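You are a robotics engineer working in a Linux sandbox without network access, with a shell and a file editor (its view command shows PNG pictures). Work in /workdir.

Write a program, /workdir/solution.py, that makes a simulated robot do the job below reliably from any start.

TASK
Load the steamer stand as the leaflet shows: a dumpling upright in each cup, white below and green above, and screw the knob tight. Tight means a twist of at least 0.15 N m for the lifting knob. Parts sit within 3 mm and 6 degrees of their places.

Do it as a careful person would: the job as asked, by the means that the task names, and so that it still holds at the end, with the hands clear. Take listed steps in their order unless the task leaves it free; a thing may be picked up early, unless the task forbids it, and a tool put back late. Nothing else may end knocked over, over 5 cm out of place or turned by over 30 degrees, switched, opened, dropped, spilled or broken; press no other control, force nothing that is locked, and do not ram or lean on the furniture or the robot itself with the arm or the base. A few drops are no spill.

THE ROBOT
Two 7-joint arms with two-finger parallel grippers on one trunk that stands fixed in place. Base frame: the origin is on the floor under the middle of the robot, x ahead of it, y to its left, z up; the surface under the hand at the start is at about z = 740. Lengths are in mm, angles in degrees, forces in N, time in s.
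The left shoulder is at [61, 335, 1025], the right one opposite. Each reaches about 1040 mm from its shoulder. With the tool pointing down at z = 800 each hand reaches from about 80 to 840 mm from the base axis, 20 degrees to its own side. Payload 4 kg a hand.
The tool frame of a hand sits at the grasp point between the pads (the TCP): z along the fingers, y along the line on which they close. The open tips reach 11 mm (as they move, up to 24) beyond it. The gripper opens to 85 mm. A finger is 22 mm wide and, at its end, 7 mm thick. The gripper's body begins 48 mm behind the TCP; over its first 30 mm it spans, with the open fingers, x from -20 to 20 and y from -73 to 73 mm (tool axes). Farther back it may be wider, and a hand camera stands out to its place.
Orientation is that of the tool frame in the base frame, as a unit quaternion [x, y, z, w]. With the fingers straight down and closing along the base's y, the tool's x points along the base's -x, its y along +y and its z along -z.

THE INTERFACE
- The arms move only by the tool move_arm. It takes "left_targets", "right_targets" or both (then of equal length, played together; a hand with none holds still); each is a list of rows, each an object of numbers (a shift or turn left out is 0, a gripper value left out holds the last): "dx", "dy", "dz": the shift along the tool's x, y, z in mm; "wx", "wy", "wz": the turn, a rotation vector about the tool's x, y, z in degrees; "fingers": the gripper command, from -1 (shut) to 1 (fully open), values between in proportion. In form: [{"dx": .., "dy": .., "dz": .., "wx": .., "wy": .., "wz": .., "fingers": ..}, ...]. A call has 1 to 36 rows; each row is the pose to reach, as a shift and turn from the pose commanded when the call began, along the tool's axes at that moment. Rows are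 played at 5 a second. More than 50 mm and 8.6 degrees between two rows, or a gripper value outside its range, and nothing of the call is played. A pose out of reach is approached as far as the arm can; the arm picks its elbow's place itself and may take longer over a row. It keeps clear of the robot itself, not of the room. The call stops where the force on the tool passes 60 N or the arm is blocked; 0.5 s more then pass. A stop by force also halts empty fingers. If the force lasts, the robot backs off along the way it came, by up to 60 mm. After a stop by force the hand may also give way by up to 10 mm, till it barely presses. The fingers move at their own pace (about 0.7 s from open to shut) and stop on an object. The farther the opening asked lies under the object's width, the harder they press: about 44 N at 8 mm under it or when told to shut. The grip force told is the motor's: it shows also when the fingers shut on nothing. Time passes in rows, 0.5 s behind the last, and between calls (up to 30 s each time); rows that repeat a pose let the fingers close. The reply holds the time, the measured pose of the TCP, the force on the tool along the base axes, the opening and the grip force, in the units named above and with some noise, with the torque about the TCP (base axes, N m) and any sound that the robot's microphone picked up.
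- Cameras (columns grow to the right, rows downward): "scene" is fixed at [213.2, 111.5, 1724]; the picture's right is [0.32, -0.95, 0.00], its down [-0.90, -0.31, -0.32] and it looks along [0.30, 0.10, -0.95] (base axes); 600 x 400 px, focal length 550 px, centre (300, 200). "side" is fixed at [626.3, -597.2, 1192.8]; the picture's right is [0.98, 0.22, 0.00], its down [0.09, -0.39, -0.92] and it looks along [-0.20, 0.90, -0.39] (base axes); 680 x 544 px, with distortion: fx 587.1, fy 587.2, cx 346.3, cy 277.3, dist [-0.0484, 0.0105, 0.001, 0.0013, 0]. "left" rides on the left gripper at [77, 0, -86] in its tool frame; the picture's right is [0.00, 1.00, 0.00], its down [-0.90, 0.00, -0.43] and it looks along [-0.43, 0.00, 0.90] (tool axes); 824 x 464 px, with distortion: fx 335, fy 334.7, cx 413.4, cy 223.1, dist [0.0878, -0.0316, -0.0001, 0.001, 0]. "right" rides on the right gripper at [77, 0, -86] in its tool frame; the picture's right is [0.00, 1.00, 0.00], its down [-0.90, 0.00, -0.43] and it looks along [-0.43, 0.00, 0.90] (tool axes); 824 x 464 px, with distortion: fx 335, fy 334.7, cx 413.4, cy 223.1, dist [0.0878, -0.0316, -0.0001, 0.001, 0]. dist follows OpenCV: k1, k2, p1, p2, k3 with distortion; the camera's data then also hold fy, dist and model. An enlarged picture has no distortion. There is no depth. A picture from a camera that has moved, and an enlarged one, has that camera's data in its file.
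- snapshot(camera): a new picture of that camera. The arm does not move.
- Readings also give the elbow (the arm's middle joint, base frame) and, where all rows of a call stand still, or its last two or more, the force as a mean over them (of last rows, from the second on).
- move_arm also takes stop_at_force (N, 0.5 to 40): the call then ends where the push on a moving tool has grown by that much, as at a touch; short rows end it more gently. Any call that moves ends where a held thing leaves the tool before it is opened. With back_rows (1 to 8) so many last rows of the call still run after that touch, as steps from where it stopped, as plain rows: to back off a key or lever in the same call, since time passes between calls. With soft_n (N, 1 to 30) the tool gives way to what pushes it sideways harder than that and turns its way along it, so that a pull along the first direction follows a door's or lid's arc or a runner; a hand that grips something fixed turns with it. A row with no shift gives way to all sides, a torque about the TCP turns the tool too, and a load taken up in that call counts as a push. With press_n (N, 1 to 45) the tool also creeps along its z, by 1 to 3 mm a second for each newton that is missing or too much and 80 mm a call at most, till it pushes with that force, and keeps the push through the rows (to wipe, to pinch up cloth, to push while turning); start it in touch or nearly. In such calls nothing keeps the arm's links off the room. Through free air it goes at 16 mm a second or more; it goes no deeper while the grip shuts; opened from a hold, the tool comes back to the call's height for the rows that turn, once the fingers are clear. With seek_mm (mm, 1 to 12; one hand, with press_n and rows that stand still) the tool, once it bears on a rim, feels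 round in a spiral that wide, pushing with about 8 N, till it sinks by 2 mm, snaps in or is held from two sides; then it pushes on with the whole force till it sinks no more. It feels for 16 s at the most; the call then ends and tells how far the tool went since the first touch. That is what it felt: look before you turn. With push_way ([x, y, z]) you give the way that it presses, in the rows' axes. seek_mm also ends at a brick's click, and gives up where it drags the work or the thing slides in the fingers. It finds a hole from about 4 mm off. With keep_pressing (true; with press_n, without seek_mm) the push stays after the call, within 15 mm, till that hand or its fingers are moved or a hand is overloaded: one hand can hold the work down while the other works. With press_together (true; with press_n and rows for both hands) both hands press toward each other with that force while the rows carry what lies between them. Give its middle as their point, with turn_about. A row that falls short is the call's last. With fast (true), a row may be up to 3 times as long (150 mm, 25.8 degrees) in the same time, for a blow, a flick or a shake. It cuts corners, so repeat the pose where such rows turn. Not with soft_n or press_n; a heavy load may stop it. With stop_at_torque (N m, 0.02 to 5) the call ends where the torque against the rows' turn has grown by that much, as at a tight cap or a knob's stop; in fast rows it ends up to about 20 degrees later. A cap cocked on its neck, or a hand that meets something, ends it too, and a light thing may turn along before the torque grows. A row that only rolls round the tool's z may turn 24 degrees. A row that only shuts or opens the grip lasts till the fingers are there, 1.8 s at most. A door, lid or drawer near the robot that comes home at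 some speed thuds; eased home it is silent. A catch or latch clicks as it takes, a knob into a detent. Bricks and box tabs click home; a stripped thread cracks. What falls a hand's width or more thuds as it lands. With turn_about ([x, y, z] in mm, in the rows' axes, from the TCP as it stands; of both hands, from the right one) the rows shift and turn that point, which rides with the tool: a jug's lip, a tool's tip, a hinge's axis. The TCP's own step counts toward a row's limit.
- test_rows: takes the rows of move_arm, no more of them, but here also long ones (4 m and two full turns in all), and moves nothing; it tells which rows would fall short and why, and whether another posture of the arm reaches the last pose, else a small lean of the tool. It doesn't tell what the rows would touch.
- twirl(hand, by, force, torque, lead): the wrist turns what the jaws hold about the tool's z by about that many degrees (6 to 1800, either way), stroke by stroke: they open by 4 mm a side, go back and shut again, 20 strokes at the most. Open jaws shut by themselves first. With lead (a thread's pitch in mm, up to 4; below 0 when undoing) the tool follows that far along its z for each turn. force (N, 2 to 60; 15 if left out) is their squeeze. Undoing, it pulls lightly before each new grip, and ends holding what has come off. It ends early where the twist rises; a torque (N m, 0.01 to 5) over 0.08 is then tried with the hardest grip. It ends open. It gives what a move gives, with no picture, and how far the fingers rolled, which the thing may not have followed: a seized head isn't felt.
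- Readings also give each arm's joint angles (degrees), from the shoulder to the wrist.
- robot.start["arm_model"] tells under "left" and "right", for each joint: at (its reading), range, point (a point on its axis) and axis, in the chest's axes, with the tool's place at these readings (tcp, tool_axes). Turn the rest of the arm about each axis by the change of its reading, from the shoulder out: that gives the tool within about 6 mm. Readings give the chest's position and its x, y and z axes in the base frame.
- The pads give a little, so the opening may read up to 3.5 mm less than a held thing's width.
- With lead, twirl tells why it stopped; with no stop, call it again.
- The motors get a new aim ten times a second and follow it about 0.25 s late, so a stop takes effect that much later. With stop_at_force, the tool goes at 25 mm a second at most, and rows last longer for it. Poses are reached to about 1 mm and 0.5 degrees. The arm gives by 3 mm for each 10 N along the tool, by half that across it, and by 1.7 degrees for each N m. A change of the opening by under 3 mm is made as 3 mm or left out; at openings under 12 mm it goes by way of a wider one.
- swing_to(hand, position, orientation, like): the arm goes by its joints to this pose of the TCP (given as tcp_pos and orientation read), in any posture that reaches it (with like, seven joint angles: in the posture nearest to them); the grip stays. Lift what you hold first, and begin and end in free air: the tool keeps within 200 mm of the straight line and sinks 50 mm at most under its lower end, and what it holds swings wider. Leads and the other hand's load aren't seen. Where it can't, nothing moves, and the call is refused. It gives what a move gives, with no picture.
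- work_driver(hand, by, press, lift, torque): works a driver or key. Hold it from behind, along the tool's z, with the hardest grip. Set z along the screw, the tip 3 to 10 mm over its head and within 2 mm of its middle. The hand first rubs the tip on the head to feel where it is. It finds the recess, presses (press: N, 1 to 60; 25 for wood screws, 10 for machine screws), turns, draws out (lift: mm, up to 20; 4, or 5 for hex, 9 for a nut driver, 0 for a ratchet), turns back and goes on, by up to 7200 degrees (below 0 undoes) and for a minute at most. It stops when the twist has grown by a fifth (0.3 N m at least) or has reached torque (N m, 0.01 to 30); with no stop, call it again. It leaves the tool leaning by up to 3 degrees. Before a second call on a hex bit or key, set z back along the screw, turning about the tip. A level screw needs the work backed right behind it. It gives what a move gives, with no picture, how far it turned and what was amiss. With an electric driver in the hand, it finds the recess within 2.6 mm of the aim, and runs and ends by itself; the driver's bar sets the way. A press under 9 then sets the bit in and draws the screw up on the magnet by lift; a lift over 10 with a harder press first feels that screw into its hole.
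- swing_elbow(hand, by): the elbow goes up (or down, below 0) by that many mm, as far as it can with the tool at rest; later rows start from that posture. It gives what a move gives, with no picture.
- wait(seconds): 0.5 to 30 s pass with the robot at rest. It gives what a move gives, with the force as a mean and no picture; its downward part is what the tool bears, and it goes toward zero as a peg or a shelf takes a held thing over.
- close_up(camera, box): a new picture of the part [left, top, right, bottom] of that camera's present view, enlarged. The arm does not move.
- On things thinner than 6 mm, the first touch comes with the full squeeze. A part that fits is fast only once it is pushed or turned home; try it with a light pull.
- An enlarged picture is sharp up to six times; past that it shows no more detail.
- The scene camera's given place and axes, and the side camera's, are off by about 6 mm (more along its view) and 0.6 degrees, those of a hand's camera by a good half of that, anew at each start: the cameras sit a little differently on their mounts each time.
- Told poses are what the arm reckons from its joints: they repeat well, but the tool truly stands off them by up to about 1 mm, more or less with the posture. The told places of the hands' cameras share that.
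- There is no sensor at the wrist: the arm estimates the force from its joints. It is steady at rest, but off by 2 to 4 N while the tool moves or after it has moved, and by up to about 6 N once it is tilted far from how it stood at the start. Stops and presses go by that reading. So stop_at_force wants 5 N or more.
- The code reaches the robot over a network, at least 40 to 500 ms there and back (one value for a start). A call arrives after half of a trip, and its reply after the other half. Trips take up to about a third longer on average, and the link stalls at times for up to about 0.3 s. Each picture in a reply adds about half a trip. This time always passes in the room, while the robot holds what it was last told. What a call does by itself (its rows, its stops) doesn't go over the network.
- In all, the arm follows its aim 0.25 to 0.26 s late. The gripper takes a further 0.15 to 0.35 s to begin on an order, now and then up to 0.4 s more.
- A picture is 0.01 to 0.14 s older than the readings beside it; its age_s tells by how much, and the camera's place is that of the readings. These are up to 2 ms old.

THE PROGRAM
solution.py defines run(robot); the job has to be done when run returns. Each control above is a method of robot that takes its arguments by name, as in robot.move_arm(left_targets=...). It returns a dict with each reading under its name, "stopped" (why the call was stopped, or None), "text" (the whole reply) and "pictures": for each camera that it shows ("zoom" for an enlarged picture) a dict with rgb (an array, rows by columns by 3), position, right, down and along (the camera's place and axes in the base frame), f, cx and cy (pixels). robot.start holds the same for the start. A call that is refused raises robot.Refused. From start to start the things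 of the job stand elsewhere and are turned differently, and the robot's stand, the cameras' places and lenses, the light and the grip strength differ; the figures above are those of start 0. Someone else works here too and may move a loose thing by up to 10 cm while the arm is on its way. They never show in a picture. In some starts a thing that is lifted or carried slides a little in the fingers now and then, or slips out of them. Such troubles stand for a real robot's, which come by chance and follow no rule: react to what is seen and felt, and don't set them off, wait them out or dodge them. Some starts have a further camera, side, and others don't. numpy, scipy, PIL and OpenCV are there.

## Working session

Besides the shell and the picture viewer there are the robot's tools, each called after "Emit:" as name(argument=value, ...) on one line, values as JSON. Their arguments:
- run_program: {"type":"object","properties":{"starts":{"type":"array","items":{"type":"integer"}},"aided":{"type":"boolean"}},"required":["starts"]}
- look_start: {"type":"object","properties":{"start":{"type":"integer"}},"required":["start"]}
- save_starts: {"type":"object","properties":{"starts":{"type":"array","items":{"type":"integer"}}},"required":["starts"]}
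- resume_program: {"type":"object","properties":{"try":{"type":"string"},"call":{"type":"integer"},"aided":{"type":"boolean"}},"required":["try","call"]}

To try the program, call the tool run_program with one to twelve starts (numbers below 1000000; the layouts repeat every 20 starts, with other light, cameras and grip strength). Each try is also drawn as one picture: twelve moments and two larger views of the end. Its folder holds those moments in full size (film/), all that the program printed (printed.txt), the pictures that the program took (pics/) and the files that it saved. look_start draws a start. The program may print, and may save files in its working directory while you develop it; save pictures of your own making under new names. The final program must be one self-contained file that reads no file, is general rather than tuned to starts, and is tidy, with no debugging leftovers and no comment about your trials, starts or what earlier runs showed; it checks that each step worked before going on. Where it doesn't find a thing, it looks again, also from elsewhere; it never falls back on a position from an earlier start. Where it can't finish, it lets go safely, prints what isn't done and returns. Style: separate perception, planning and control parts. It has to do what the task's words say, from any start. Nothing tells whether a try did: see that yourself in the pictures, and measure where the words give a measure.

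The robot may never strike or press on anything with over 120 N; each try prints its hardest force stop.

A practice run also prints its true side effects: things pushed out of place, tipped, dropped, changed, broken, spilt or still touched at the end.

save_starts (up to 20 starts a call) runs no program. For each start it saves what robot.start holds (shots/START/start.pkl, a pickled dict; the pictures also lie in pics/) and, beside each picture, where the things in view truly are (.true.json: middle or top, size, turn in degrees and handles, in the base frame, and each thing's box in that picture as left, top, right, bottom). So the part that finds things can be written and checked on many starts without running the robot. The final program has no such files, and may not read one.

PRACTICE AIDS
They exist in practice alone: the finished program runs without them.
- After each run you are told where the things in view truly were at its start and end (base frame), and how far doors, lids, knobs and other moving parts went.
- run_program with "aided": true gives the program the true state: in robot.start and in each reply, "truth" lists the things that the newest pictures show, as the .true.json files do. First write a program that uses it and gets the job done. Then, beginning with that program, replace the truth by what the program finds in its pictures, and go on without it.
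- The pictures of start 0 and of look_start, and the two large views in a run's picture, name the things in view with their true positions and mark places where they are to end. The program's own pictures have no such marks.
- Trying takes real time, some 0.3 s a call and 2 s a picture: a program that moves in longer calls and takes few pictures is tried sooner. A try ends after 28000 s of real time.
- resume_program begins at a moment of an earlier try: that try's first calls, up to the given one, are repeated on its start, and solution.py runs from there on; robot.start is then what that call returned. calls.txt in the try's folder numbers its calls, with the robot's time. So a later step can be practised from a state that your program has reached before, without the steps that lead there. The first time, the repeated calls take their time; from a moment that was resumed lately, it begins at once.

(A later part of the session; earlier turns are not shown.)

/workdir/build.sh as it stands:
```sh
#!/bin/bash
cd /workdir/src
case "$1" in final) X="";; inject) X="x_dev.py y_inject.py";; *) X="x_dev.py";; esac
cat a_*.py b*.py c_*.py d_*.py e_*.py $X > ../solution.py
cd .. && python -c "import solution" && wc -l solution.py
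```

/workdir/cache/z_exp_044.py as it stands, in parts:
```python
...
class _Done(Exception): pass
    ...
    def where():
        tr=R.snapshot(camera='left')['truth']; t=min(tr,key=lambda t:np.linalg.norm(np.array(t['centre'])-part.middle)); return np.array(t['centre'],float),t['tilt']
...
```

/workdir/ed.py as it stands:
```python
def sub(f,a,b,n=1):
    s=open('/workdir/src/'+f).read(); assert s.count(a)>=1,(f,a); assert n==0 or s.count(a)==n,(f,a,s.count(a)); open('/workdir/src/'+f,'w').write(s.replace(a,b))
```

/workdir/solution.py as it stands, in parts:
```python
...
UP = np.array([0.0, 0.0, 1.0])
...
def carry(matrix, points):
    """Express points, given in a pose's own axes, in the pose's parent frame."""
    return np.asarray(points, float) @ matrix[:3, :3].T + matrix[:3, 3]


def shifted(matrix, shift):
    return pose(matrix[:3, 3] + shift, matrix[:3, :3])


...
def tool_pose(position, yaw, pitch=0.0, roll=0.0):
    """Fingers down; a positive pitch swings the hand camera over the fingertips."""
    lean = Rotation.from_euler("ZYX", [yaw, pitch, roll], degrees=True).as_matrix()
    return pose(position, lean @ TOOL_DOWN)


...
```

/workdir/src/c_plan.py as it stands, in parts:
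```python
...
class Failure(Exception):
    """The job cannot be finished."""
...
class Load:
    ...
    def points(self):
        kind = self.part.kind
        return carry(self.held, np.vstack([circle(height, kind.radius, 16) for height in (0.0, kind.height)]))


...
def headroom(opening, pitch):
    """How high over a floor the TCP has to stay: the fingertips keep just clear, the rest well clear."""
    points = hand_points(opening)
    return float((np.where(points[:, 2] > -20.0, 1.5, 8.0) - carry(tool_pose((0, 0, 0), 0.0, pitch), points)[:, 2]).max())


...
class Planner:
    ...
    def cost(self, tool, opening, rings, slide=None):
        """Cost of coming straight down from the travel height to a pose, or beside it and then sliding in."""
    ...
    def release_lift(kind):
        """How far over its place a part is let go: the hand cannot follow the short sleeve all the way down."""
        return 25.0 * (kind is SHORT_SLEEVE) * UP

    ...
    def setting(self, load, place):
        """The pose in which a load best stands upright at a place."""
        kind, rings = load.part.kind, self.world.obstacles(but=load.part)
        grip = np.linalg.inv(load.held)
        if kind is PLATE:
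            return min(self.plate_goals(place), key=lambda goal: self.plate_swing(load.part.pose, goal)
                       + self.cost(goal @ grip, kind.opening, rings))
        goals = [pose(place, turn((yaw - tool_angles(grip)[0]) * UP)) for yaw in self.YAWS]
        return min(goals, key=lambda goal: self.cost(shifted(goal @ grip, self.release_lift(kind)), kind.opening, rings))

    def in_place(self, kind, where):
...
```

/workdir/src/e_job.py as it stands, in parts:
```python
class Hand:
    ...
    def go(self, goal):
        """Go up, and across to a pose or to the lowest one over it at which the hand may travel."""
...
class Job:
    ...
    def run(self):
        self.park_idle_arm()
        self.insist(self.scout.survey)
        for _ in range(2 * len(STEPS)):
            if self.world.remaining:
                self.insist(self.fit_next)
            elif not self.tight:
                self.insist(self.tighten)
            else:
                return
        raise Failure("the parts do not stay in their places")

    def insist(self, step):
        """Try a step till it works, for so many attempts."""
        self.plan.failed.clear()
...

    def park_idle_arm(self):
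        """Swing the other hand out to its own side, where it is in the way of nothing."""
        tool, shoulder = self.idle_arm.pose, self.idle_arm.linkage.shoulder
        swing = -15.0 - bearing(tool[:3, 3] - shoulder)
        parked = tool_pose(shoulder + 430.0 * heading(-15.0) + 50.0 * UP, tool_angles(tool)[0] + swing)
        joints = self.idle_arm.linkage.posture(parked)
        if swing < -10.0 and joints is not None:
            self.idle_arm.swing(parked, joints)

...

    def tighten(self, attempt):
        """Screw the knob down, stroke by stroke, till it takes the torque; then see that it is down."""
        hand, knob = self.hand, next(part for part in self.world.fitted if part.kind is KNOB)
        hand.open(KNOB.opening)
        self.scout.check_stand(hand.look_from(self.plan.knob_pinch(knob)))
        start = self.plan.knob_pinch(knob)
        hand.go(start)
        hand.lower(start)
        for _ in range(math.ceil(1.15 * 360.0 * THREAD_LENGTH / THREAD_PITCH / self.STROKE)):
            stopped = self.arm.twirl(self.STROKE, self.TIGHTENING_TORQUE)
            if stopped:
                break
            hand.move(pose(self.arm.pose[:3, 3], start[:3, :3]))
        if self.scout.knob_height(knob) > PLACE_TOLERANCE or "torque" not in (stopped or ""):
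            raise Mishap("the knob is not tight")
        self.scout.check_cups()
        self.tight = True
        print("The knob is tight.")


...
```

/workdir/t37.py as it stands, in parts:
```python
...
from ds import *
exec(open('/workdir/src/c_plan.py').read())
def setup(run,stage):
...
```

```bash
cd /workdir && python - <<'EOF'
from ed import sub
sub('c_plan.py','''    return float((np.where(points[:, 2] > -20.0, 1.5, 8.0) - carry(tool_pose((0, 0, 0), 0.0, pitch), points)[:, 2]).max())
''','''    margins = np.where(points[:, 2] > -20.0, 1.5, 8.0)
    return float((margins - carry(tool_pose((0, 0, 0), 0.0, pitch), points)[:, 2]).max())
''')
sub('c_plan.py','''        return min(goals, key=lambda goal: self.cost(shifted(goal @ grip, self.release_lift(kind)), kind.opening, rings))
''','''        lift = self.release_lift(kind)
        return min(goals, key=lambda goal: self.cost(shifted(goal @ grip, lift), kind.opening, rings))
''')
sub('e_job.py','def tighten(self, attempt):','def tighten(self, _attempt):')
sub('e_job.py','''            else:
                return
        raise Failure("the parts do not stay in their places")
''','''            else:
                self.withdraw()
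                return
        raise Failure("the parts do not stay in their places")
''')
sub('e_job.py','''    def park_idle_arm(self):
''','''    def withdraw(self):
        """Take the hand well clear of the finished work."""
        with contextlib.suppress(*self.troubles):
            self.hand.go(shifted(self.arm.pose, 80.0 * UP))

    def park_idle_arm(self):
''')
EOF
./build.sh final && cp solution.py cache/final_047.py && awk 'length>120' solution.py | wc -l && md5sum solution.py
```

```text
2144 solution.py
0
5be2e10f2ae3298d6b7c1eced9f5baf8  solution.py
```

Emit:
run_program(starts=[1000,2001,3002,4003,5004,6005,7006,8007,9008,10009])

```text
start 1000: the program ran to its end; ended at 1166 s after 629 calls; force stops 0; side effects: none; picture: runs/047_start1000/film.png
truly, at the start (base frame, mm): steamer stand middle [522.0, 164.0, 793.0], turned -86.0 degrees; short sleeve middle [408.0, 216.0, 758.0], turned -101.0 degrees; steamer plate middle [427.0, 378.0, 751.0], turned -93.0 degrees; white potato dumpling middle [581.0, 454.0, 763.0], turned -92.0 degrees; white potato dumpling middle [580.0, 398.0, 763.0], turned -55.0 degrees; white potato dumpling middle [578.0, 342.0, 763.0], turned -18.0 degrees; white potato dumpling middle [576.0, 286.0, 763.0], turned 19.0 degrees; long sleeve middle [396.0, 159.0, 765.0], turned -101.0 degrees; steamer plate middle [425.0, -53.0, 751.0], turned -93.0 degrees; green potato dumpling middle [584.0, 59.0, 763.0], turned -90.0 degrees; green potato dumpling middle [584.0, 3.0, 763.0], turned -53.0 degrees; green potato dumpling middle [584.0, -53.0, 763.0], turned -16.0 degrees; green potato dumpling middle [584.0, -109.0, 763.0], turned 21.0 degrees; lifting knob middle [385.0, 102.0,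 773.0], turned -101.0 degrees; white dumpling board middle [579.0, 370.0, 744.0], turned -92.0 degrees; steamer stand leaflet middle [739.0, 164.0, 873.0], turned -88.0 degrees
truly, at the end (base frame, mm): steamer stand middle [522.0, 164.0, 793.0], turned -87.0 degrees; short sleeve middle [522.0, 164.0, 762.0], turned -109.0 degrees; steamer plate middle [521.0, 164.0, 783.0], turned -91.0 degrees; white potato dumpling middle [487.0, 199.0, 790.0], turned -78.0 degrees; white potato dumpling middle [555.0, 129.0, 790.0], turned -160.0 degrees; white potato dumpling middle [487.0, 130.0, 790.0], turned -33.0 degrees; white potato dumpling middle [556.0, 198.0, 790.0], turned 3.0 degrees; long sleeve middle [521.0, 164.0, 802.0], turned -148.0 degrees; steamer plate middle [521.0, 164.0, 830.0], turned -91.0 degrees; green potato dumpling middle [555.0, 197.0, 837.0], turned 14.0 degrees; green potato dumpling middle [486.0, 131.0, 837.0], turned 51.0 degrees; green potato dumpling middle [555.0, 129.0, 837.0], turned -1.0 degrees; green potato dumpling middle [488.0, 198.0, 837.0], turned 20.0 degrees; lifting knob middle [522.0, 164.0, 857.0], turned -125.0 degrees; steamer stand leaflet middle [739.0, 164.0, 873.0], turned -88.0 degrees; peg board middle [396.0, 159.0, 750.0], turned -101.0 degrees
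The short sleeve is in place.
The plate is in place.
The white dumpling is in place.
The white dumpling is in place.
The white dumpling is in place.
The white dumpling is in place.
The long sleeve is in place.
The plate is in place.
The green dumpling is in place.
The green dumpling is in place.
The green dumpling is in place.
The green dumpling is in place.
The knob is in place.
The knob is tight.

start 2001: the program ran to its end; ended at 1116 s after 602 calls; force stops 0; side effects: none; picture: runs/047_start2001/film.png
truly, at the start (base frame, mm): steamer stand middle [502.0, 265.0, 793.0], turned -92.0 degrees; short sleeve middle [352.0, 309.0, 758.0], turned -83.0 degrees; steamer plate middle [443.0, 500.0, 751.0], turned -87.0 degrees; white potato dumpling middle [584.0, 539.0, 763.0], turned -90.0 degrees; white potato dumpling middle [584.0, 483.0, 763.0], turned -53.0 degrees; white potato dumpling middle [584.0, 427.0, 763.0], turned -16.0 degrees; white potato dumpling middle [584.0, 371.0, 763.0], turned 21.0 degrees; long sleeve middle [359.0, 252.0, 765.0], turned -83.0 degrees; steamer plate middle [422.0, 54.0, 751.0], turned -86.0 degrees; green potato dumpling middle [584.0, 159.0, 763.0], turned -90.0 degrees; green potato dumpling middle [584.0, 103.0, 763.0], turned -53.0 degrees; green potato dumpling middle [584.0, 47.0, 763.0], turned -16.0 degrees; green potato dumpling middle [584.0, -9.0, 763.0], turned 21.0 degrees; lifting knob middle [366.0, 194.0, 773.0], turned -83.0 degrees; three well tin middle [410.0, -165.0, 764.0], turned -90.0 degrees; green dumpling board middle [584.0, 75.0, 744.0], turned -90.0 degrees
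truly, at the end (base frame, mm): steamer stand middle [502.0, 265.0, 793.0], turned -93.0 degrees; short sleeve middle [502.0, 265.0, 762.0], turned -110.0 degrees; steamer plate middle [503.0, 266.0, 783.0], turned -91.0 degrees; white potato dumpling middle [471.0, 300.0, 790.0], turned -46.0 degrees; white potato dumpling middle [537.0, 231.0, 790.0], turned -158.0 degrees; white potato dumpling middle [469.0, 232.0, 790.0], turned -31.0 degrees; white potato dumpling middle [538.0, 300.0, 790.0], turned 4.0 degrees; long sleeve middle [503.0, 265.0, 802.0], turned -38.0 degrees; steamer plate middle [503.0, 266.0, 830.0], turned -92.0 degrees; green potato dumpling middle [538.0, 299.0, 837.0], turned 14.0 degrees; green potato dumpling middle [468.0, 233.0, 837.0], turned 51.0 degrees; green potato dumpling middle [537.0, 231.0, 837.0], turned -1.0 degrees; green potato dumpling middle [470.0, 301.0, 837.0], turned 5.0 degrees; lifting knob middle [502.0, 265.0, 857.0], turned -109.0 degrees; peg board middle [359.0, 252.0, 750.0], turned -83.0 degrees; steamer stand leaflet middle [733.0, 289.0, 873.0], turned -91.0 degrees
The short sleeve is in place.
The plate is in place.
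The white dumpling is in place.
The white dumpling is in place.
The white dumpling is in place.
The white dumpling is in place.
The long sleeve is in place.
The plate is in place.
The green dumpling is in place.
The green dumpling is in place.
The green dumpling is in place.
The green dumpling is in place.
The knob is in place.
The knob is tight.

start 3002: the program ran to its end; ended at 1280 s after 691 calls; force stops 0; side effects: none; picture: runs/047_start3002/film.png
truly, at the start (base frame, mm): steamer stand middle [443.0, 217.0, 793.0], turned -90.0 degrees; short sleeve middle [281.0, 288.0, 758.0], turned -80.0 degrees; steamer plate middle [311.0, 441.0, 751.0], turned -86.0 degrees; white potato dumpling middle [464.0, 494.0, 763.0], turned -89.0 degrees; white potato dumpling middle [465.0, 438.0, 763.0], turned -52.0 degrees; white potato dumpling middle [466.0, 382.0, 763.0], turned -15.0 degrees; white potato dumpling middle [466.0, 326.0, 763.0], turned 22.0 degrees; long sleeve middle [291.0, 231.0, 765.0], turned -80.0 degrees; steamer plate middle [312.0, 21.0, 751.0], turned -96.0 degrees; green potato dumpling middle [469.0, 83.0, 763.0], turned -90.0 degrees; green potato dumpling middle [469.0, 27.0, 763.0], turned -53.0 degrees; green potato dumpling middle [469.0, -29.0, 763.0], turned -16.0 degrees; green potato dumpling middle [469.0, -85.0, 763.0], turned 21.0 degrees; lifting knob middle [301.0, 174.0, 773.0], turned -80.0 degrees; green dumpling board middle [469.0, -1.0, 744.0], turned -90.0 degrees; white dumpling board middle [465.0, 410.0, 744.0], turned -89.0 degrees
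truly, at the end (base frame, mm): steamer stand middle [443.0, 217.0, 793.0], turned -90.0 degrees; short sleeve middle [443.0, 218.0, 762.0], turned 141.0 degrees; steamer plate middle [443.0, 218.0, 783.0], turned -90.0 degrees; white potato dumpling middle [408.0, 250.0, 790.0], turned -45.0 degrees; white potato dumpling middle [476.0, 184.0, 790.0], turned -157.0 degrees; white potato dumpling middle [408.0, 183.0, 790.0], turned -30.0 degrees; white potato dumpling middle [476.0, 252.0, 790.0], turned -8.0 degrees; long sleeve middle [443.0, 217.0, 802.0], turned 39.0 degrees; steamer plate middle [443.0, 218.0, 830.0], turned -90.0 degrees; green potato dumpling middle [477.0, 252.0, 837.0], turned 14.0 degrees; green potato dumpling middle [409.0, 183.0, 837.0], turned 52.0 degrees; green potato dumpling middle [476.0, 183.0, 837.0], turned 0.0 degrees; green potato dumpling middle [408.0, 251.0, 837.0], turned 21.0 degrees; lifting knob middle [443.0, 217.0, 857.0], turned -102.0 degrees; steamer stand leaflet middle [634.0, 209.0, 873.0], turned -91.0 degrees; peg board middle [291.0, 231.0, 750.0], turned -80.0 degrees
The short sleeve is in place.
The plate is in place.
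The white dumpling is in place.
The white dumpling is in place.
The white dumpling is in place.
The white dumpling is in place.
The long sleeve is in place.
Trouble: the plate slipped out of the fingers.
The plate is in place.
The green dumpling is in place.
The green dumpling is in place.
The green dumpling is in place.
The green dumpling is in place.
The knob is in place.
The knob is tight.

start 4003: the program ran to its end; ended at 1017 s after 557 calls; force stops 0; side effects: none; picture: runs/047_start4003/film.png
truly, at the start (base frame, mm): steamer stand middle [506.0, 166.0, 793.0], turned -92.0 degrees; short sleeve middle [298.0, 219.0, 758.0], turned -77.0 degrees; steamer plate middle [351.0, 404.0, 751.0], turned -90.0 degrees; white potato dumpling middle [532.0, 453.0, 763.0], turned -86.0 degrees; white potato dumpling middle [536.0, 397.0, 763.0], turned -49.0 degrees; white potato dumpling middle [540.0, 341.0, 763.0], turned -12.0 degrees; white potato dumpling middle [544.0, 285.0, 763.0], turned 25.0 degrees; long sleeve middle [310.0, 163.0, 765.0], turned -77.0 degrees; steamer plate middle [370.0, -68.0, 751.0], turned -95.0 degrees; green potato dumpling middle [540.0, 56.0, 763.0], turned -92.0 degrees; green potato dumpling middle [538.0, 0.0, 763.0], turned -55.0 degrees; green potato dumpling middle [536.0, -55.0, 763.0], turned -18.0 degrees; green potato dumpling middle [535.0, -111.0, 763.0], turned 19.0 degrees; lifting knob middle [323.0, 106.0, 773.0], turned -77.0 degrees; white dumpling board middle [538.0, 369.0, 744.0], turned -86.0 degrees; steamer stand leaflet middle [699.0, 156.0, 873.0], turned -90.0 degrees
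truly, at the end (base frame, mm): steamer stand middle [506.0, 166.0, 793.0], turned -95.0 degrees; short sleeve middle [507.0, 166.0, 762.0], turned -68.0 degrees; steamer plate middle [507.0, 166.0, 783.0], turned -94.0 degrees; white potato dumpling middle [475.0, 203.0, 790.0], turned -74.0 degrees; white potato dumpling middle [539.0, 131.0, 790.0], turned -157.0 degrees; white potato dumpling middle [470.0, 135.0, 790.0], turned -31.0 degrees; white potato dumpling middle [542.0, 198.0, 790.0], turned 6.0 degrees; long sleeve middle [507.0, 166.0, 802.0], turned 10.0 degrees; steamer plate middle [507.0, 166.0, 830.0], turned -93.0 degrees; green potato dumpling middle [543.0, 198.0, 837.0], turned 26.0 degrees; green potato dumpling middle [471.0, 134.0, 837.0], turned 47.0 degrees; green potato dumpling middle [539.0, 131.0, 837.0], turned -5.0 degrees; green potato dumpling middle [475.0, 203.0, 837.0], turned 16.0 degrees; lifting knob middle [506.0, 166.0, 857.0], turned -73.0 degrees; steamer stand leaflet middle [699.0, 156.0, 873.0], turned -90.0 degrees; white dumpling board middle [538.0, 369.0, 744.0], turned -86.0 degrees
The short sleeve is in place.
The plate is in place.
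The white dumpling is in place.
The white dumpling is in place.
The white dumpling is in place.
The white dumpling is in place.
The long sleeve is in place.
The plate is in place.
The green dumpling is in place.
The green dumpling is in place.
The green dumpling is in place.
The green dumpling is in place.
The knob is in place.
The knob is tight.

start 5004: the program ran to its end; ended at 1376 s after 658 calls; force stops 0; side effects: none; picture: runs/047_start5004/film.png
truly, at the start (base frame, mm): steamer stand middle [535.0, 165.0, 793.0], turned -90.0 degrees; short sleeve middle [361.0, 158.0, 758.0], turned -95.0 degrees; steamer plate middle [412.0, 390.0, 751.0], turned -103.0 degrees; white potato dumpling middle [573.0, 470.0, 763.0], turned -90.0 degrees; white potato dumpling middle [573.0, 414.0, 763.0], turned -53.0 degrees; white potato dumpling middle [573.0, 358.0, 763.0], turned -16.0 degrees; white potato dumpling middle [572.0, 302.0, 763.0], turned 21.0 degrees; long sleeve middle [356.0, 100.0, 765.0], turned -95.0 degrees; steamer plate middle [400.0, -91.0, 751.0], turned -90.0 degrees; green potato dumpling middle [585.0, 17.0, 763.0], turned -99.0 degrees; green potato dumpling middle [576.0, -39.0, 763.0], turned -62.0 degrees; green potato dumpling middle [568.0, -94.0, 763.0], turned -25.0 degrees; green potato dumpling middle [559.0, -149.0, 763.0], turned 12.0 degrees; lifting knob middle [350.0, 42.0, 773.0], turned -95.0 degrees; white dumpling board middle [573.0, 386.0, 744.0], turned -90.0 degrees; peg board middle [356.0, 100.0, 750.0], turned -95.0 degrees
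truly, at the end (base frame, mm): steamer stand middle [535.0, 165.0, 793.0], turned -93.0 degrees; short sleeve middle [535.0, 165.0, 762.0], turned -74.0 degrees; steamer plate middle [535.0, 165.0, 783.0], turned -93.0 degrees; white potato dumpling middle [503.0, 200.0, 790.0], turned 116.0 degrees; white potato dumpling middle [567.0, 130.0, 790.0], turned -41.0 degrees; white potato dumpling middle [498.0, 132.0, 790.0], turned -34.0 degrees; white potato dumpling middle [570.0, 198.0, 790.0], turned 1.0 degrees; long sleeve middle [536.0, 165.0, 802.0], turned -127.0 degrees; steamer plate middle [535.0, 166.0, 830.0], turned -93.0 degrees; green potato dumpling middle [570.0, 198.0, 837.0], turned 4.0 degrees; green potato dumpling middle [499.0, 132.0, 837.0], turned 41.0 degrees; green potato dumpling middle [567.0, 130.0, 837.0], turned -12.0 degrees; green potato dumpling middle [503.0, 200.0, 837.0], turned 9.0 degrees; lifting knob middle [535.0, 165.0, 857.0], turned 148.0 degrees; steamer stand leaflet middle [745.0, 126.0, 873.0], turned -89.0 degrees; ribbed tin middle [410.0, -440.0, 764.0], turned -90.0 degrees
The short sleeve is in place.
The plate is in place.
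The white dumpling is in place.
The white dumpling is in place.
The white dumpling is in place.
The white dumpling is in place.
The long sleeve is in place.
The plate is in place.
The green dumpling is in place.
The green dumpling is in place.
The green dumpling is in place.
The green dumpling is in place.
Trouble: the knob slipped out of the fingers.
The knob is in place.
The knob is tight.

start 6005: the program ran to its end; ended at 1126 s after 607 calls; force stops 0; side effects: none; picture: runs/047_start6005/film.png
truly, at the start (base frame, mm): steamer stand middle [408.0, 161.0, 793.0], turned 88.0 degrees; short sleeve middle [247.0, 234.0, 758.0], turned -89.0 degrees; steamer plate middle [324.0, 385.0, 751.0], turned 83.0 degrees; white potato dumpling middle [484.0, 439.0, 763.0], turned -90.0 degrees; white potato dumpling middle [484.0, 383.0, 763.0], turned -53.0 degrees; white potato dumpling middle [484.0, 327.0, 763.0], turned -16.0 degrees; white potato dumpling middle [484.0, 271.0, 763.0], turned 21.0 degrees; long sleeve middle [248.0, 176.0, 765.0], turned -89.0 degrees; steamer plate middle [322.0, -59.0, 751.0], turned -165.0 degrees; green potato dumpling middle [484.0, 59.0, 763.0], turned -90.0 degrees; green potato dumpling middle [484.0, 3.0, 763.0], turned -53.0 degrees; green potato dumpling middle [484.0, -53.0, 763.0], turned -16.0 degrees; green potato dumpling middle [484.0, -109.0, 763.0], turned 21.0 degrees; lifting knob middle [248.0, 118.0, 773.0], turned -89.0 degrees; white dumpling board middle [484.0, 355.0, 744.0], turned -90.0 degrees; green dumpling board middle [484.0, -25.0, 744.0], turned -90.0 degrees
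truly, at the end (base frame, mm): steamer stand middle [408.0, 161.0, 793.0], turned 86.0 degrees; short sleeve middle [408.0, 160.0, 762.0], turned -93.0 degrees; steamer plate middle [408.0, 160.0, 783.0], turned 88.0 degrees; white potato dumpling middle [375.0, 194.0, 790.0], turned -46.0 degrees; white potato dumpling middle [441.0, 124.0, 790.0], turned -159.0 degrees; white potato dumpling middle [372.0, 127.0, 790.0], turned 88.0 degrees; white potato dumpling middle [443.0, 192.0, 790.0], turned 3.0 degrees; long sleeve middle [408.0, 161.0, 802.0], turned 59.0 degrees; steamer plate middle [408.0, 160.0, 830.0], turned 179.0 degrees; green potato dumpling middle [443.0, 193.0, 837.0], turned 14.0 degrees; green potato dumpling middle [373.0, 126.0, 837.0], turned 51.0 degrees; green potato dumpling middle [441.0, 126.0, 837.0], turned -1.0 degrees; green potato dumpling middle [374.0, 194.0, 837.0], turned 20.0 degrees; lifting knob middle [408.0, 161.0, 857.0], turned -95.0 degrees; steamer stand leaflet middle [640.0, 187.0, 873.0], turned -92.0 degrees; peg board middle [247.0, 176.0, 750.0], turned -89.0 degrees
The short sleeve is in place.
The plate is in place.
The white dumpling is in place.
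The white dumpling is in place.
The white dumpling is in place.
The white dumpling is in place.
The long sleeve is in place.
The plate is in place.
The green dumpling is in place.
The green dumpling is in place.
The green dumpling is in place.
The green dumpling is in place.
The knob is in place.
The knob is tight.

start 7006: the program ran to its end; ended at 1318 s after 612 calls; force stops 0; side effects: none; picture: runs/047_start7006/film.png
truly, at the start (base frame, mm): steamer stand middle [488.0, 166.0, 793.0], turned -91.0 degrees; short sleeve middle [380.0, 225.0, 758.0], turned -91.0 degrees; steamer plate middle [369.0, 398.0, 751.0], turned -94.0 degrees; white potato dumpling middle [518.0, 472.0, 763.0], turned -90.0 degrees; white potato dumpling middle [518.0, 416.0, 763.0], turned -53.0 degrees; white potato dumpling middle [519.0, 360.0, 763.0], turned -16.0 degrees; white potato dumpling middle [519.0, 304.0, 763.0], turned 21.0 degrees; long sleeve middle [379.0, 167.0, 765.0], turned -91.0 degrees; steamer plate middle [395.0, -55.0, 751.0], turned -91.0 degrees; green potato dumpling middle [534.0, 59.0, 763.0], turned -90.0 degrees; green potato dumpling middle [534.0, 3.0, 763.0], turned -53.0 degrees; green potato dumpling middle [534.0, -53.0, 763.0], turned -16.0 degrees; green potato dumpling middle [534.0, -109.0, 763.0], turned 21.0 degrees; lifting knob middle [378.0, 109.0, 773.0], turned -91.0 degrees; white dumpling board middle [518.0, 388.0, 744.0], turned -90.0 degrees; green dumpling board middle [534.0, -25.0, 744.0], turned -90.0 degrees
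truly, at the end (base frame, mm): steamer stand middle [488.0, 165.0, 793.0], turned -91.0 degrees; short sleeve middle [488.0, 166.0, 762.0], turned -88.0 degrees; steamer plate middle [488.0, 166.0, 783.0], turned -90.0 degrees; white potato dumpling middle [455.0, 200.0, 790.0], turned 120.0 degrees; white potato dumpling middle [522.0, 132.0, 790.0], turned -36.0 degrees; white potato dumpling middle [454.0, 132.0, 790.0], turned -30.0 degrees; white potato dumpling middle [522.0, 200.0, 790.0], turned 126.0 degrees; long sleeve middle [488.0, 166.0, 802.0], turned -92.0 degrees; steamer plate middle [488.0, 165.0, 830.0], turned -90.0 degrees; green potato dumpling middle [520.0, 199.0, 837.0], turned 14.0 degrees; green potato dumpling middle [455.0, 131.0, 837.0], turned 53.0 degrees; green potato dumpling middle [522.0, 131.0, 837.0], turned 0.0 degrees; green potato dumpling middle [453.0, 198.0, 837.0], turned 22.0 degrees; lifting knob middle [488.0, 165.0, 857.0], turned 7.0 degrees; steamer stand leaflet middle [691.0, 132.0, 873.0], turned -89.0 degrees; peg board middle [379.0, 167.0, 750.0], turned -91.0 degrees
The short sleeve is in place.
The plate is in place.
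The white dumpling is in place.
The white dumpling is in place.
The white dumpling is in place.
The white dumpling is in place.
The long sleeve is in place.
The plate is in place.
The green dumpling is in place.
The green dumpling is in place.
The green dumpling is in place.
The green dumpling is in place.
The knob is in place.
The knob is tight.

start 8007: the program ran to its end; ended at 1153 s after 588 calls; force stops 0; side effects: none; picture: runs/047_start8007/film.png
truly, at the start (base frame, mm): steamer stand middle [565.0, 265.0, 793.0], turned -92.0 degrees; short sleeve middle [383.0, 313.0, 758.0], turned -84.0 degrees; steamer plate middle [416.0, 451.0, 751.0], turned -92.0 degrees; white potato dumpling middle [583.0, 559.0, 763.0], turned -93.0 degrees; white potato dumpling middle [580.0, 503.0, 763.0], turned -56.0 degrees; white potato dumpling middle [577.0, 448.0, 763.0], turned -19.0 degrees; white potato dumpling middle [574.0, 392.0, 763.0], turned 18.0 degrees; long sleeve middle [389.0, 256.0, 765.0], turned -84.0 degrees; steamer plate middle [430.0, 47.0, 751.0], turned -89.0 degrees; green potato dumpling middle [587.0, 133.0, 763.0], turned -95.0 degrees; green potato dumpling middle [583.0, 77.0, 763.0], turned -58.0 degrees; green potato dumpling middle [579.0, 21.0, 763.0], turned -21.0 degrees; green potato dumpling middle [574.0, -35.0, 763.0], turned 16.0 degrees; lifting knob middle [396.0, 198.0, 773.0], turned -84.0 degrees; three well tin middle [410.0, -165.0, 764.0], turned -90.0 degrees; green dumpling board middle [581.0, 49.0, 744.0], turned -95.0 degrees
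truly, at the end (base frame, mm): steamer stand middle [565.0, 265.0, 793.0], turned -94.0 degrees; short sleeve middle [565.0, 265.0, 762.0], turned -108.0 degrees; steamer plate middle [565.0, 265.0, 783.0], turned -93.0 degrees; white potato dumpling middle [533.0, 301.0, 790.0], turned -64.0 degrees; white potato dumpling middle [598.0, 229.0, 790.0], turned -163.0 degrees; white potato dumpling middle [529.0, 233.0, 790.0], turned -36.0 degrees; white potato dumpling middle [601.0, 299.0, 790.0], turned 0.0 degrees; long sleeve middle [566.0, 266.0, 802.0], turned -41.0 degrees; steamer plate middle [566.0, 265.0, 830.0], turned -93.0 degrees; green potato dumpling middle [603.0, 299.0, 837.0], turned 8.0 degrees; green potato dumpling middle [531.0, 234.0, 837.0], turned 45.0 degrees; green potato dumpling middle [598.0, 229.0, 837.0], turned -7.0 degrees; green potato dumpling middle [533.0, 300.0, 837.0], turned -1.0 degrees; lifting knob middle [565.0, 265.0, 857.0], turned -110.0 degrees; steamer stand leaflet middle [746.0, 268.0, 873.0], turned -91.0 degrees; carrying handle middle [410.0, -541.0, 786.0], turned -90.0 degrees
The short sleeve is in place.
The plate is in place.
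The white dumpling is in place.
The white dumpling is in place.
The white dumpling is in place.
The white dumpling is in place.
The long sleeve is in place.
Trouble: the plate is not where it was.
The plate is in place.
The green dumpling is in place.
The green dumpling is in place.
The green dumpling is in place.
The green dumpling is in place.
The knob is in place.
The knob is tight.

start 9008: the program ran to its end; ended at 1269 s after 680 calls; force stops 0; side effects: none; picture: runs/047_start9008/film.png
truly, at the start (base frame, mm): steamer stand middle [535.0, 165.0, 793.0], turned -90.0 degrees; short sleeve middle [363.0, 228.0, 758.0], turned -63.0 degrees; steamer plate middle [428.0, 367.0, 751.0], turned -90.0 degrees; white potato dumpling middle [573.0, 443.0, 763.0], turned -88.0 degrees; white potato dumpling middle [575.0, 387.0, 763.0], turned -51.0 degrees; white potato dumpling middle [577.0, 331.0, 763.0], turned -14.0 degrees; white potato dumpling middle [580.0, 275.0, 763.0], turned 23.0 degrees; long sleeve middle [389.0, 176.0, 765.0], turned -63.0 degrees; steamer plate middle [425.0, -47.0, 751.0], turned -83.0 degrees; green potato dumpling middle [571.0, 10.0, 763.0], turned -88.0 degrees; green potato dumpling middle [573.0, -46.0, 763.0], turned -51.0 degrees; green potato dumpling middle [575.0, -102.0, 763.0], turned -14.0 degrees; green potato dumpling middle [577.0, -158.0, 763.0], turned 23.0 degrees; lifting knob middle [415.0, 124.0, 773.0], turned -63.0 degrees; carrying handle middle [410.0, -641.0, 786.0], turned -90.0 degrees; tiffin carrier middle [545.0, -620.0, 827.0], turned -90.0 degrees
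truly, at the end (base frame, mm): steamer stand middle [535.0, 165.0, 793.0], turned -90.0 degrees; short sleeve middle [535.0, 165.0, 762.0], turned -67.0 degrees; steamer plate middle [536.0, 165.0, 783.0], turned -90.0 degrees; white potato dumpling middle [501.0, 198.0, 790.0], turned -43.0 degrees; white potato dumpling middle [570.0, 131.0, 790.0], turned -156.0 degrees; white potato dumpling middle [501.0, 131.0, 790.0], turned 90.0 degrees; white potato dumpling middle [570.0, 199.0, 790.0], turned 7.0 degrees; long sleeve middle [535.0, 165.0, 802.0], turned -33.0 degrees; steamer plate middle [536.0, 165.0, 830.0], turned -89.0 degrees; green potato dumpling middle [569.0, 200.0, 837.0], turned 17.0 degrees; green potato dumpling middle [502.0, 131.0, 837.0], turned 55.0 degrees; green potato dumpling middle [571.0, 132.0, 837.0], turned 0.0 degrees; green potato dumpling middle [500.0, 198.0, 837.0], turned 24.0 degrees; lifting knob middle [535.0, 165.0, 857.0], turned -141.0 degrees; carrying handle middle [410.0, -641.0, 786.0], turned -90.0 degrees; steamer stand leaflet middle [735.0, 151.0, 873.0], turned -88.0 degrees
The short sleeve is in place.
Trouble: the plate slipped out of the fingers.
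The plate is in place.
The white dumpling is in place.
The white dumpling is in place.
The white dumpling is in place.
The white dumpling is in place.
The long sleeve is in place.
The plate is in place.
The green dumpling is in place.
The green dumpling is in place.
The green dumpling is in place.
The green dumpling is in place.
The knob is in place.
The knob is tight.

start 10009: the program ran to its end; ended at 1082 s after 563 calls; force stops 0; side effects: none; picture: runs/047_start10009/film.png
truly, at the start (base frame, mm): steamer stand middle [535.0, 165.0, 793.0], turned -90.0 degrees; short sleeve middle [379.0, 220.0, 758.0], turned -72.0 degrees; steamer plate middle [404.0, 379.0, 751.0], turned -89.0 degrees; white potato dumpling middle [581.0, 466.0, 763.0], turned -95.0 degrees; white potato dumpling middle [576.0, 411.0, 763.0], turned -58.0 degrees; white potato dumpling middle [571.0, 355.0, 763.0], turned -21.0 degrees; white potato dumpling middle [566.0, 299.0, 763.0], turned 16.0 degrees; long sleeve middle [397.0, 164.0, 765.0], turned -72.0 degrees; steamer plate middle [411.0, -73.0, 751.0], turned -84.0 degrees; green potato dumpling middle [584.0, 59.0, 763.0], turned -90.0 degrees; green potato dumpling middle [584.0, 3.0, 763.0], turned -53.0 degrees; green potato dumpling middle [584.0, -53.0, 763.0], turned -16.0 degrees; green potato dumpling middle [584.0, -109.0, 763.0], turned 21.0 degrees; lifting knob middle [415.0, 109.0, 773.0], turned -72.0 degrees; white dumpling board middle [574.0, 383.0, 744.0], turned -95.0 degrees; peg board middle [397.0, 164.0, 750.0], turned -72.0 degrees
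truly, at the end (base frame, mm): steamer stand middle [535.0, 165.0, 793.0], turned -90.0 degrees; short sleeve middle [536.0, 165.0, 762.0], turned -79.0 degrees; steamer plate middle [535.0, 165.0, 783.0], turned -90.0 degrees; white potato dumpling middle [500.0, 199.0, 790.0], turned -50.0 degrees; white potato dumpling middle [570.0, 131.0, 790.0], turned -150.0 degrees; white potato dumpling middle [500.0, 131.0, 790.0], turned -22.0 degrees; white potato dumpling middle [568.0, 200.0, 790.0], turned 0.0 degrees; long sleeve middle [535.0, 165.0, 802.0], turned -42.0 degrees; steamer plate middle [535.0, 164.0, 830.0], turned -90.0 degrees; green potato dumpling middle [568.0, 198.0, 837.0], turned 14.0 degrees; green potato dumpling middle [500.0, 130.0, 837.0], turned 52.0 degrees; green potato dumpling middle [569.0, 130.0, 837.0], turned 0.0 degrees; green potato dumpling middle [501.0, 198.0, 837.0], turned 21.0 degrees; lifting knob middle [535.0, 165.0, 857.0], turned -110.0 degrees; steamer stand leaflet middle [733.0, 150.0, 873.0], turned -91.0 degrees; peg board middle [397.0, 164.0, 750.0], turned -72.0 degrees
The short sleeve is in place.
The plate is in place.
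The white dumpling is in place.
The white dumpling is in place.
The white dumpling is in place.
The white dumpling is in place.
The long sleeve is in place.
The plate is in place.
The green dumpling is in place.
The green dumpling is in place.
The green dumpling is in place.
The green dumpling is in place.
The knob is in place.
The knob is tight.
```

```bash
cd /workdir && md5sum solution.py cache/final_047.py && ls runs | tail -12 && ls runs/047_start3002
```

```text
5be2e10f2ae3298d6b7c1eced9f5baf8  solution.py
5be2e10f2ae3298d6b7c1eced9f5baf8  cache/final_047.py
046_start70
046_start71
047_start1000
047_start10009
047_start2001
047_start3002
047_start4003
047_start5004
047_start6005
047_start7006
047_start8007
047_start9008
calls.txt
film
film.png
pics
printed.txt
solution.py
```

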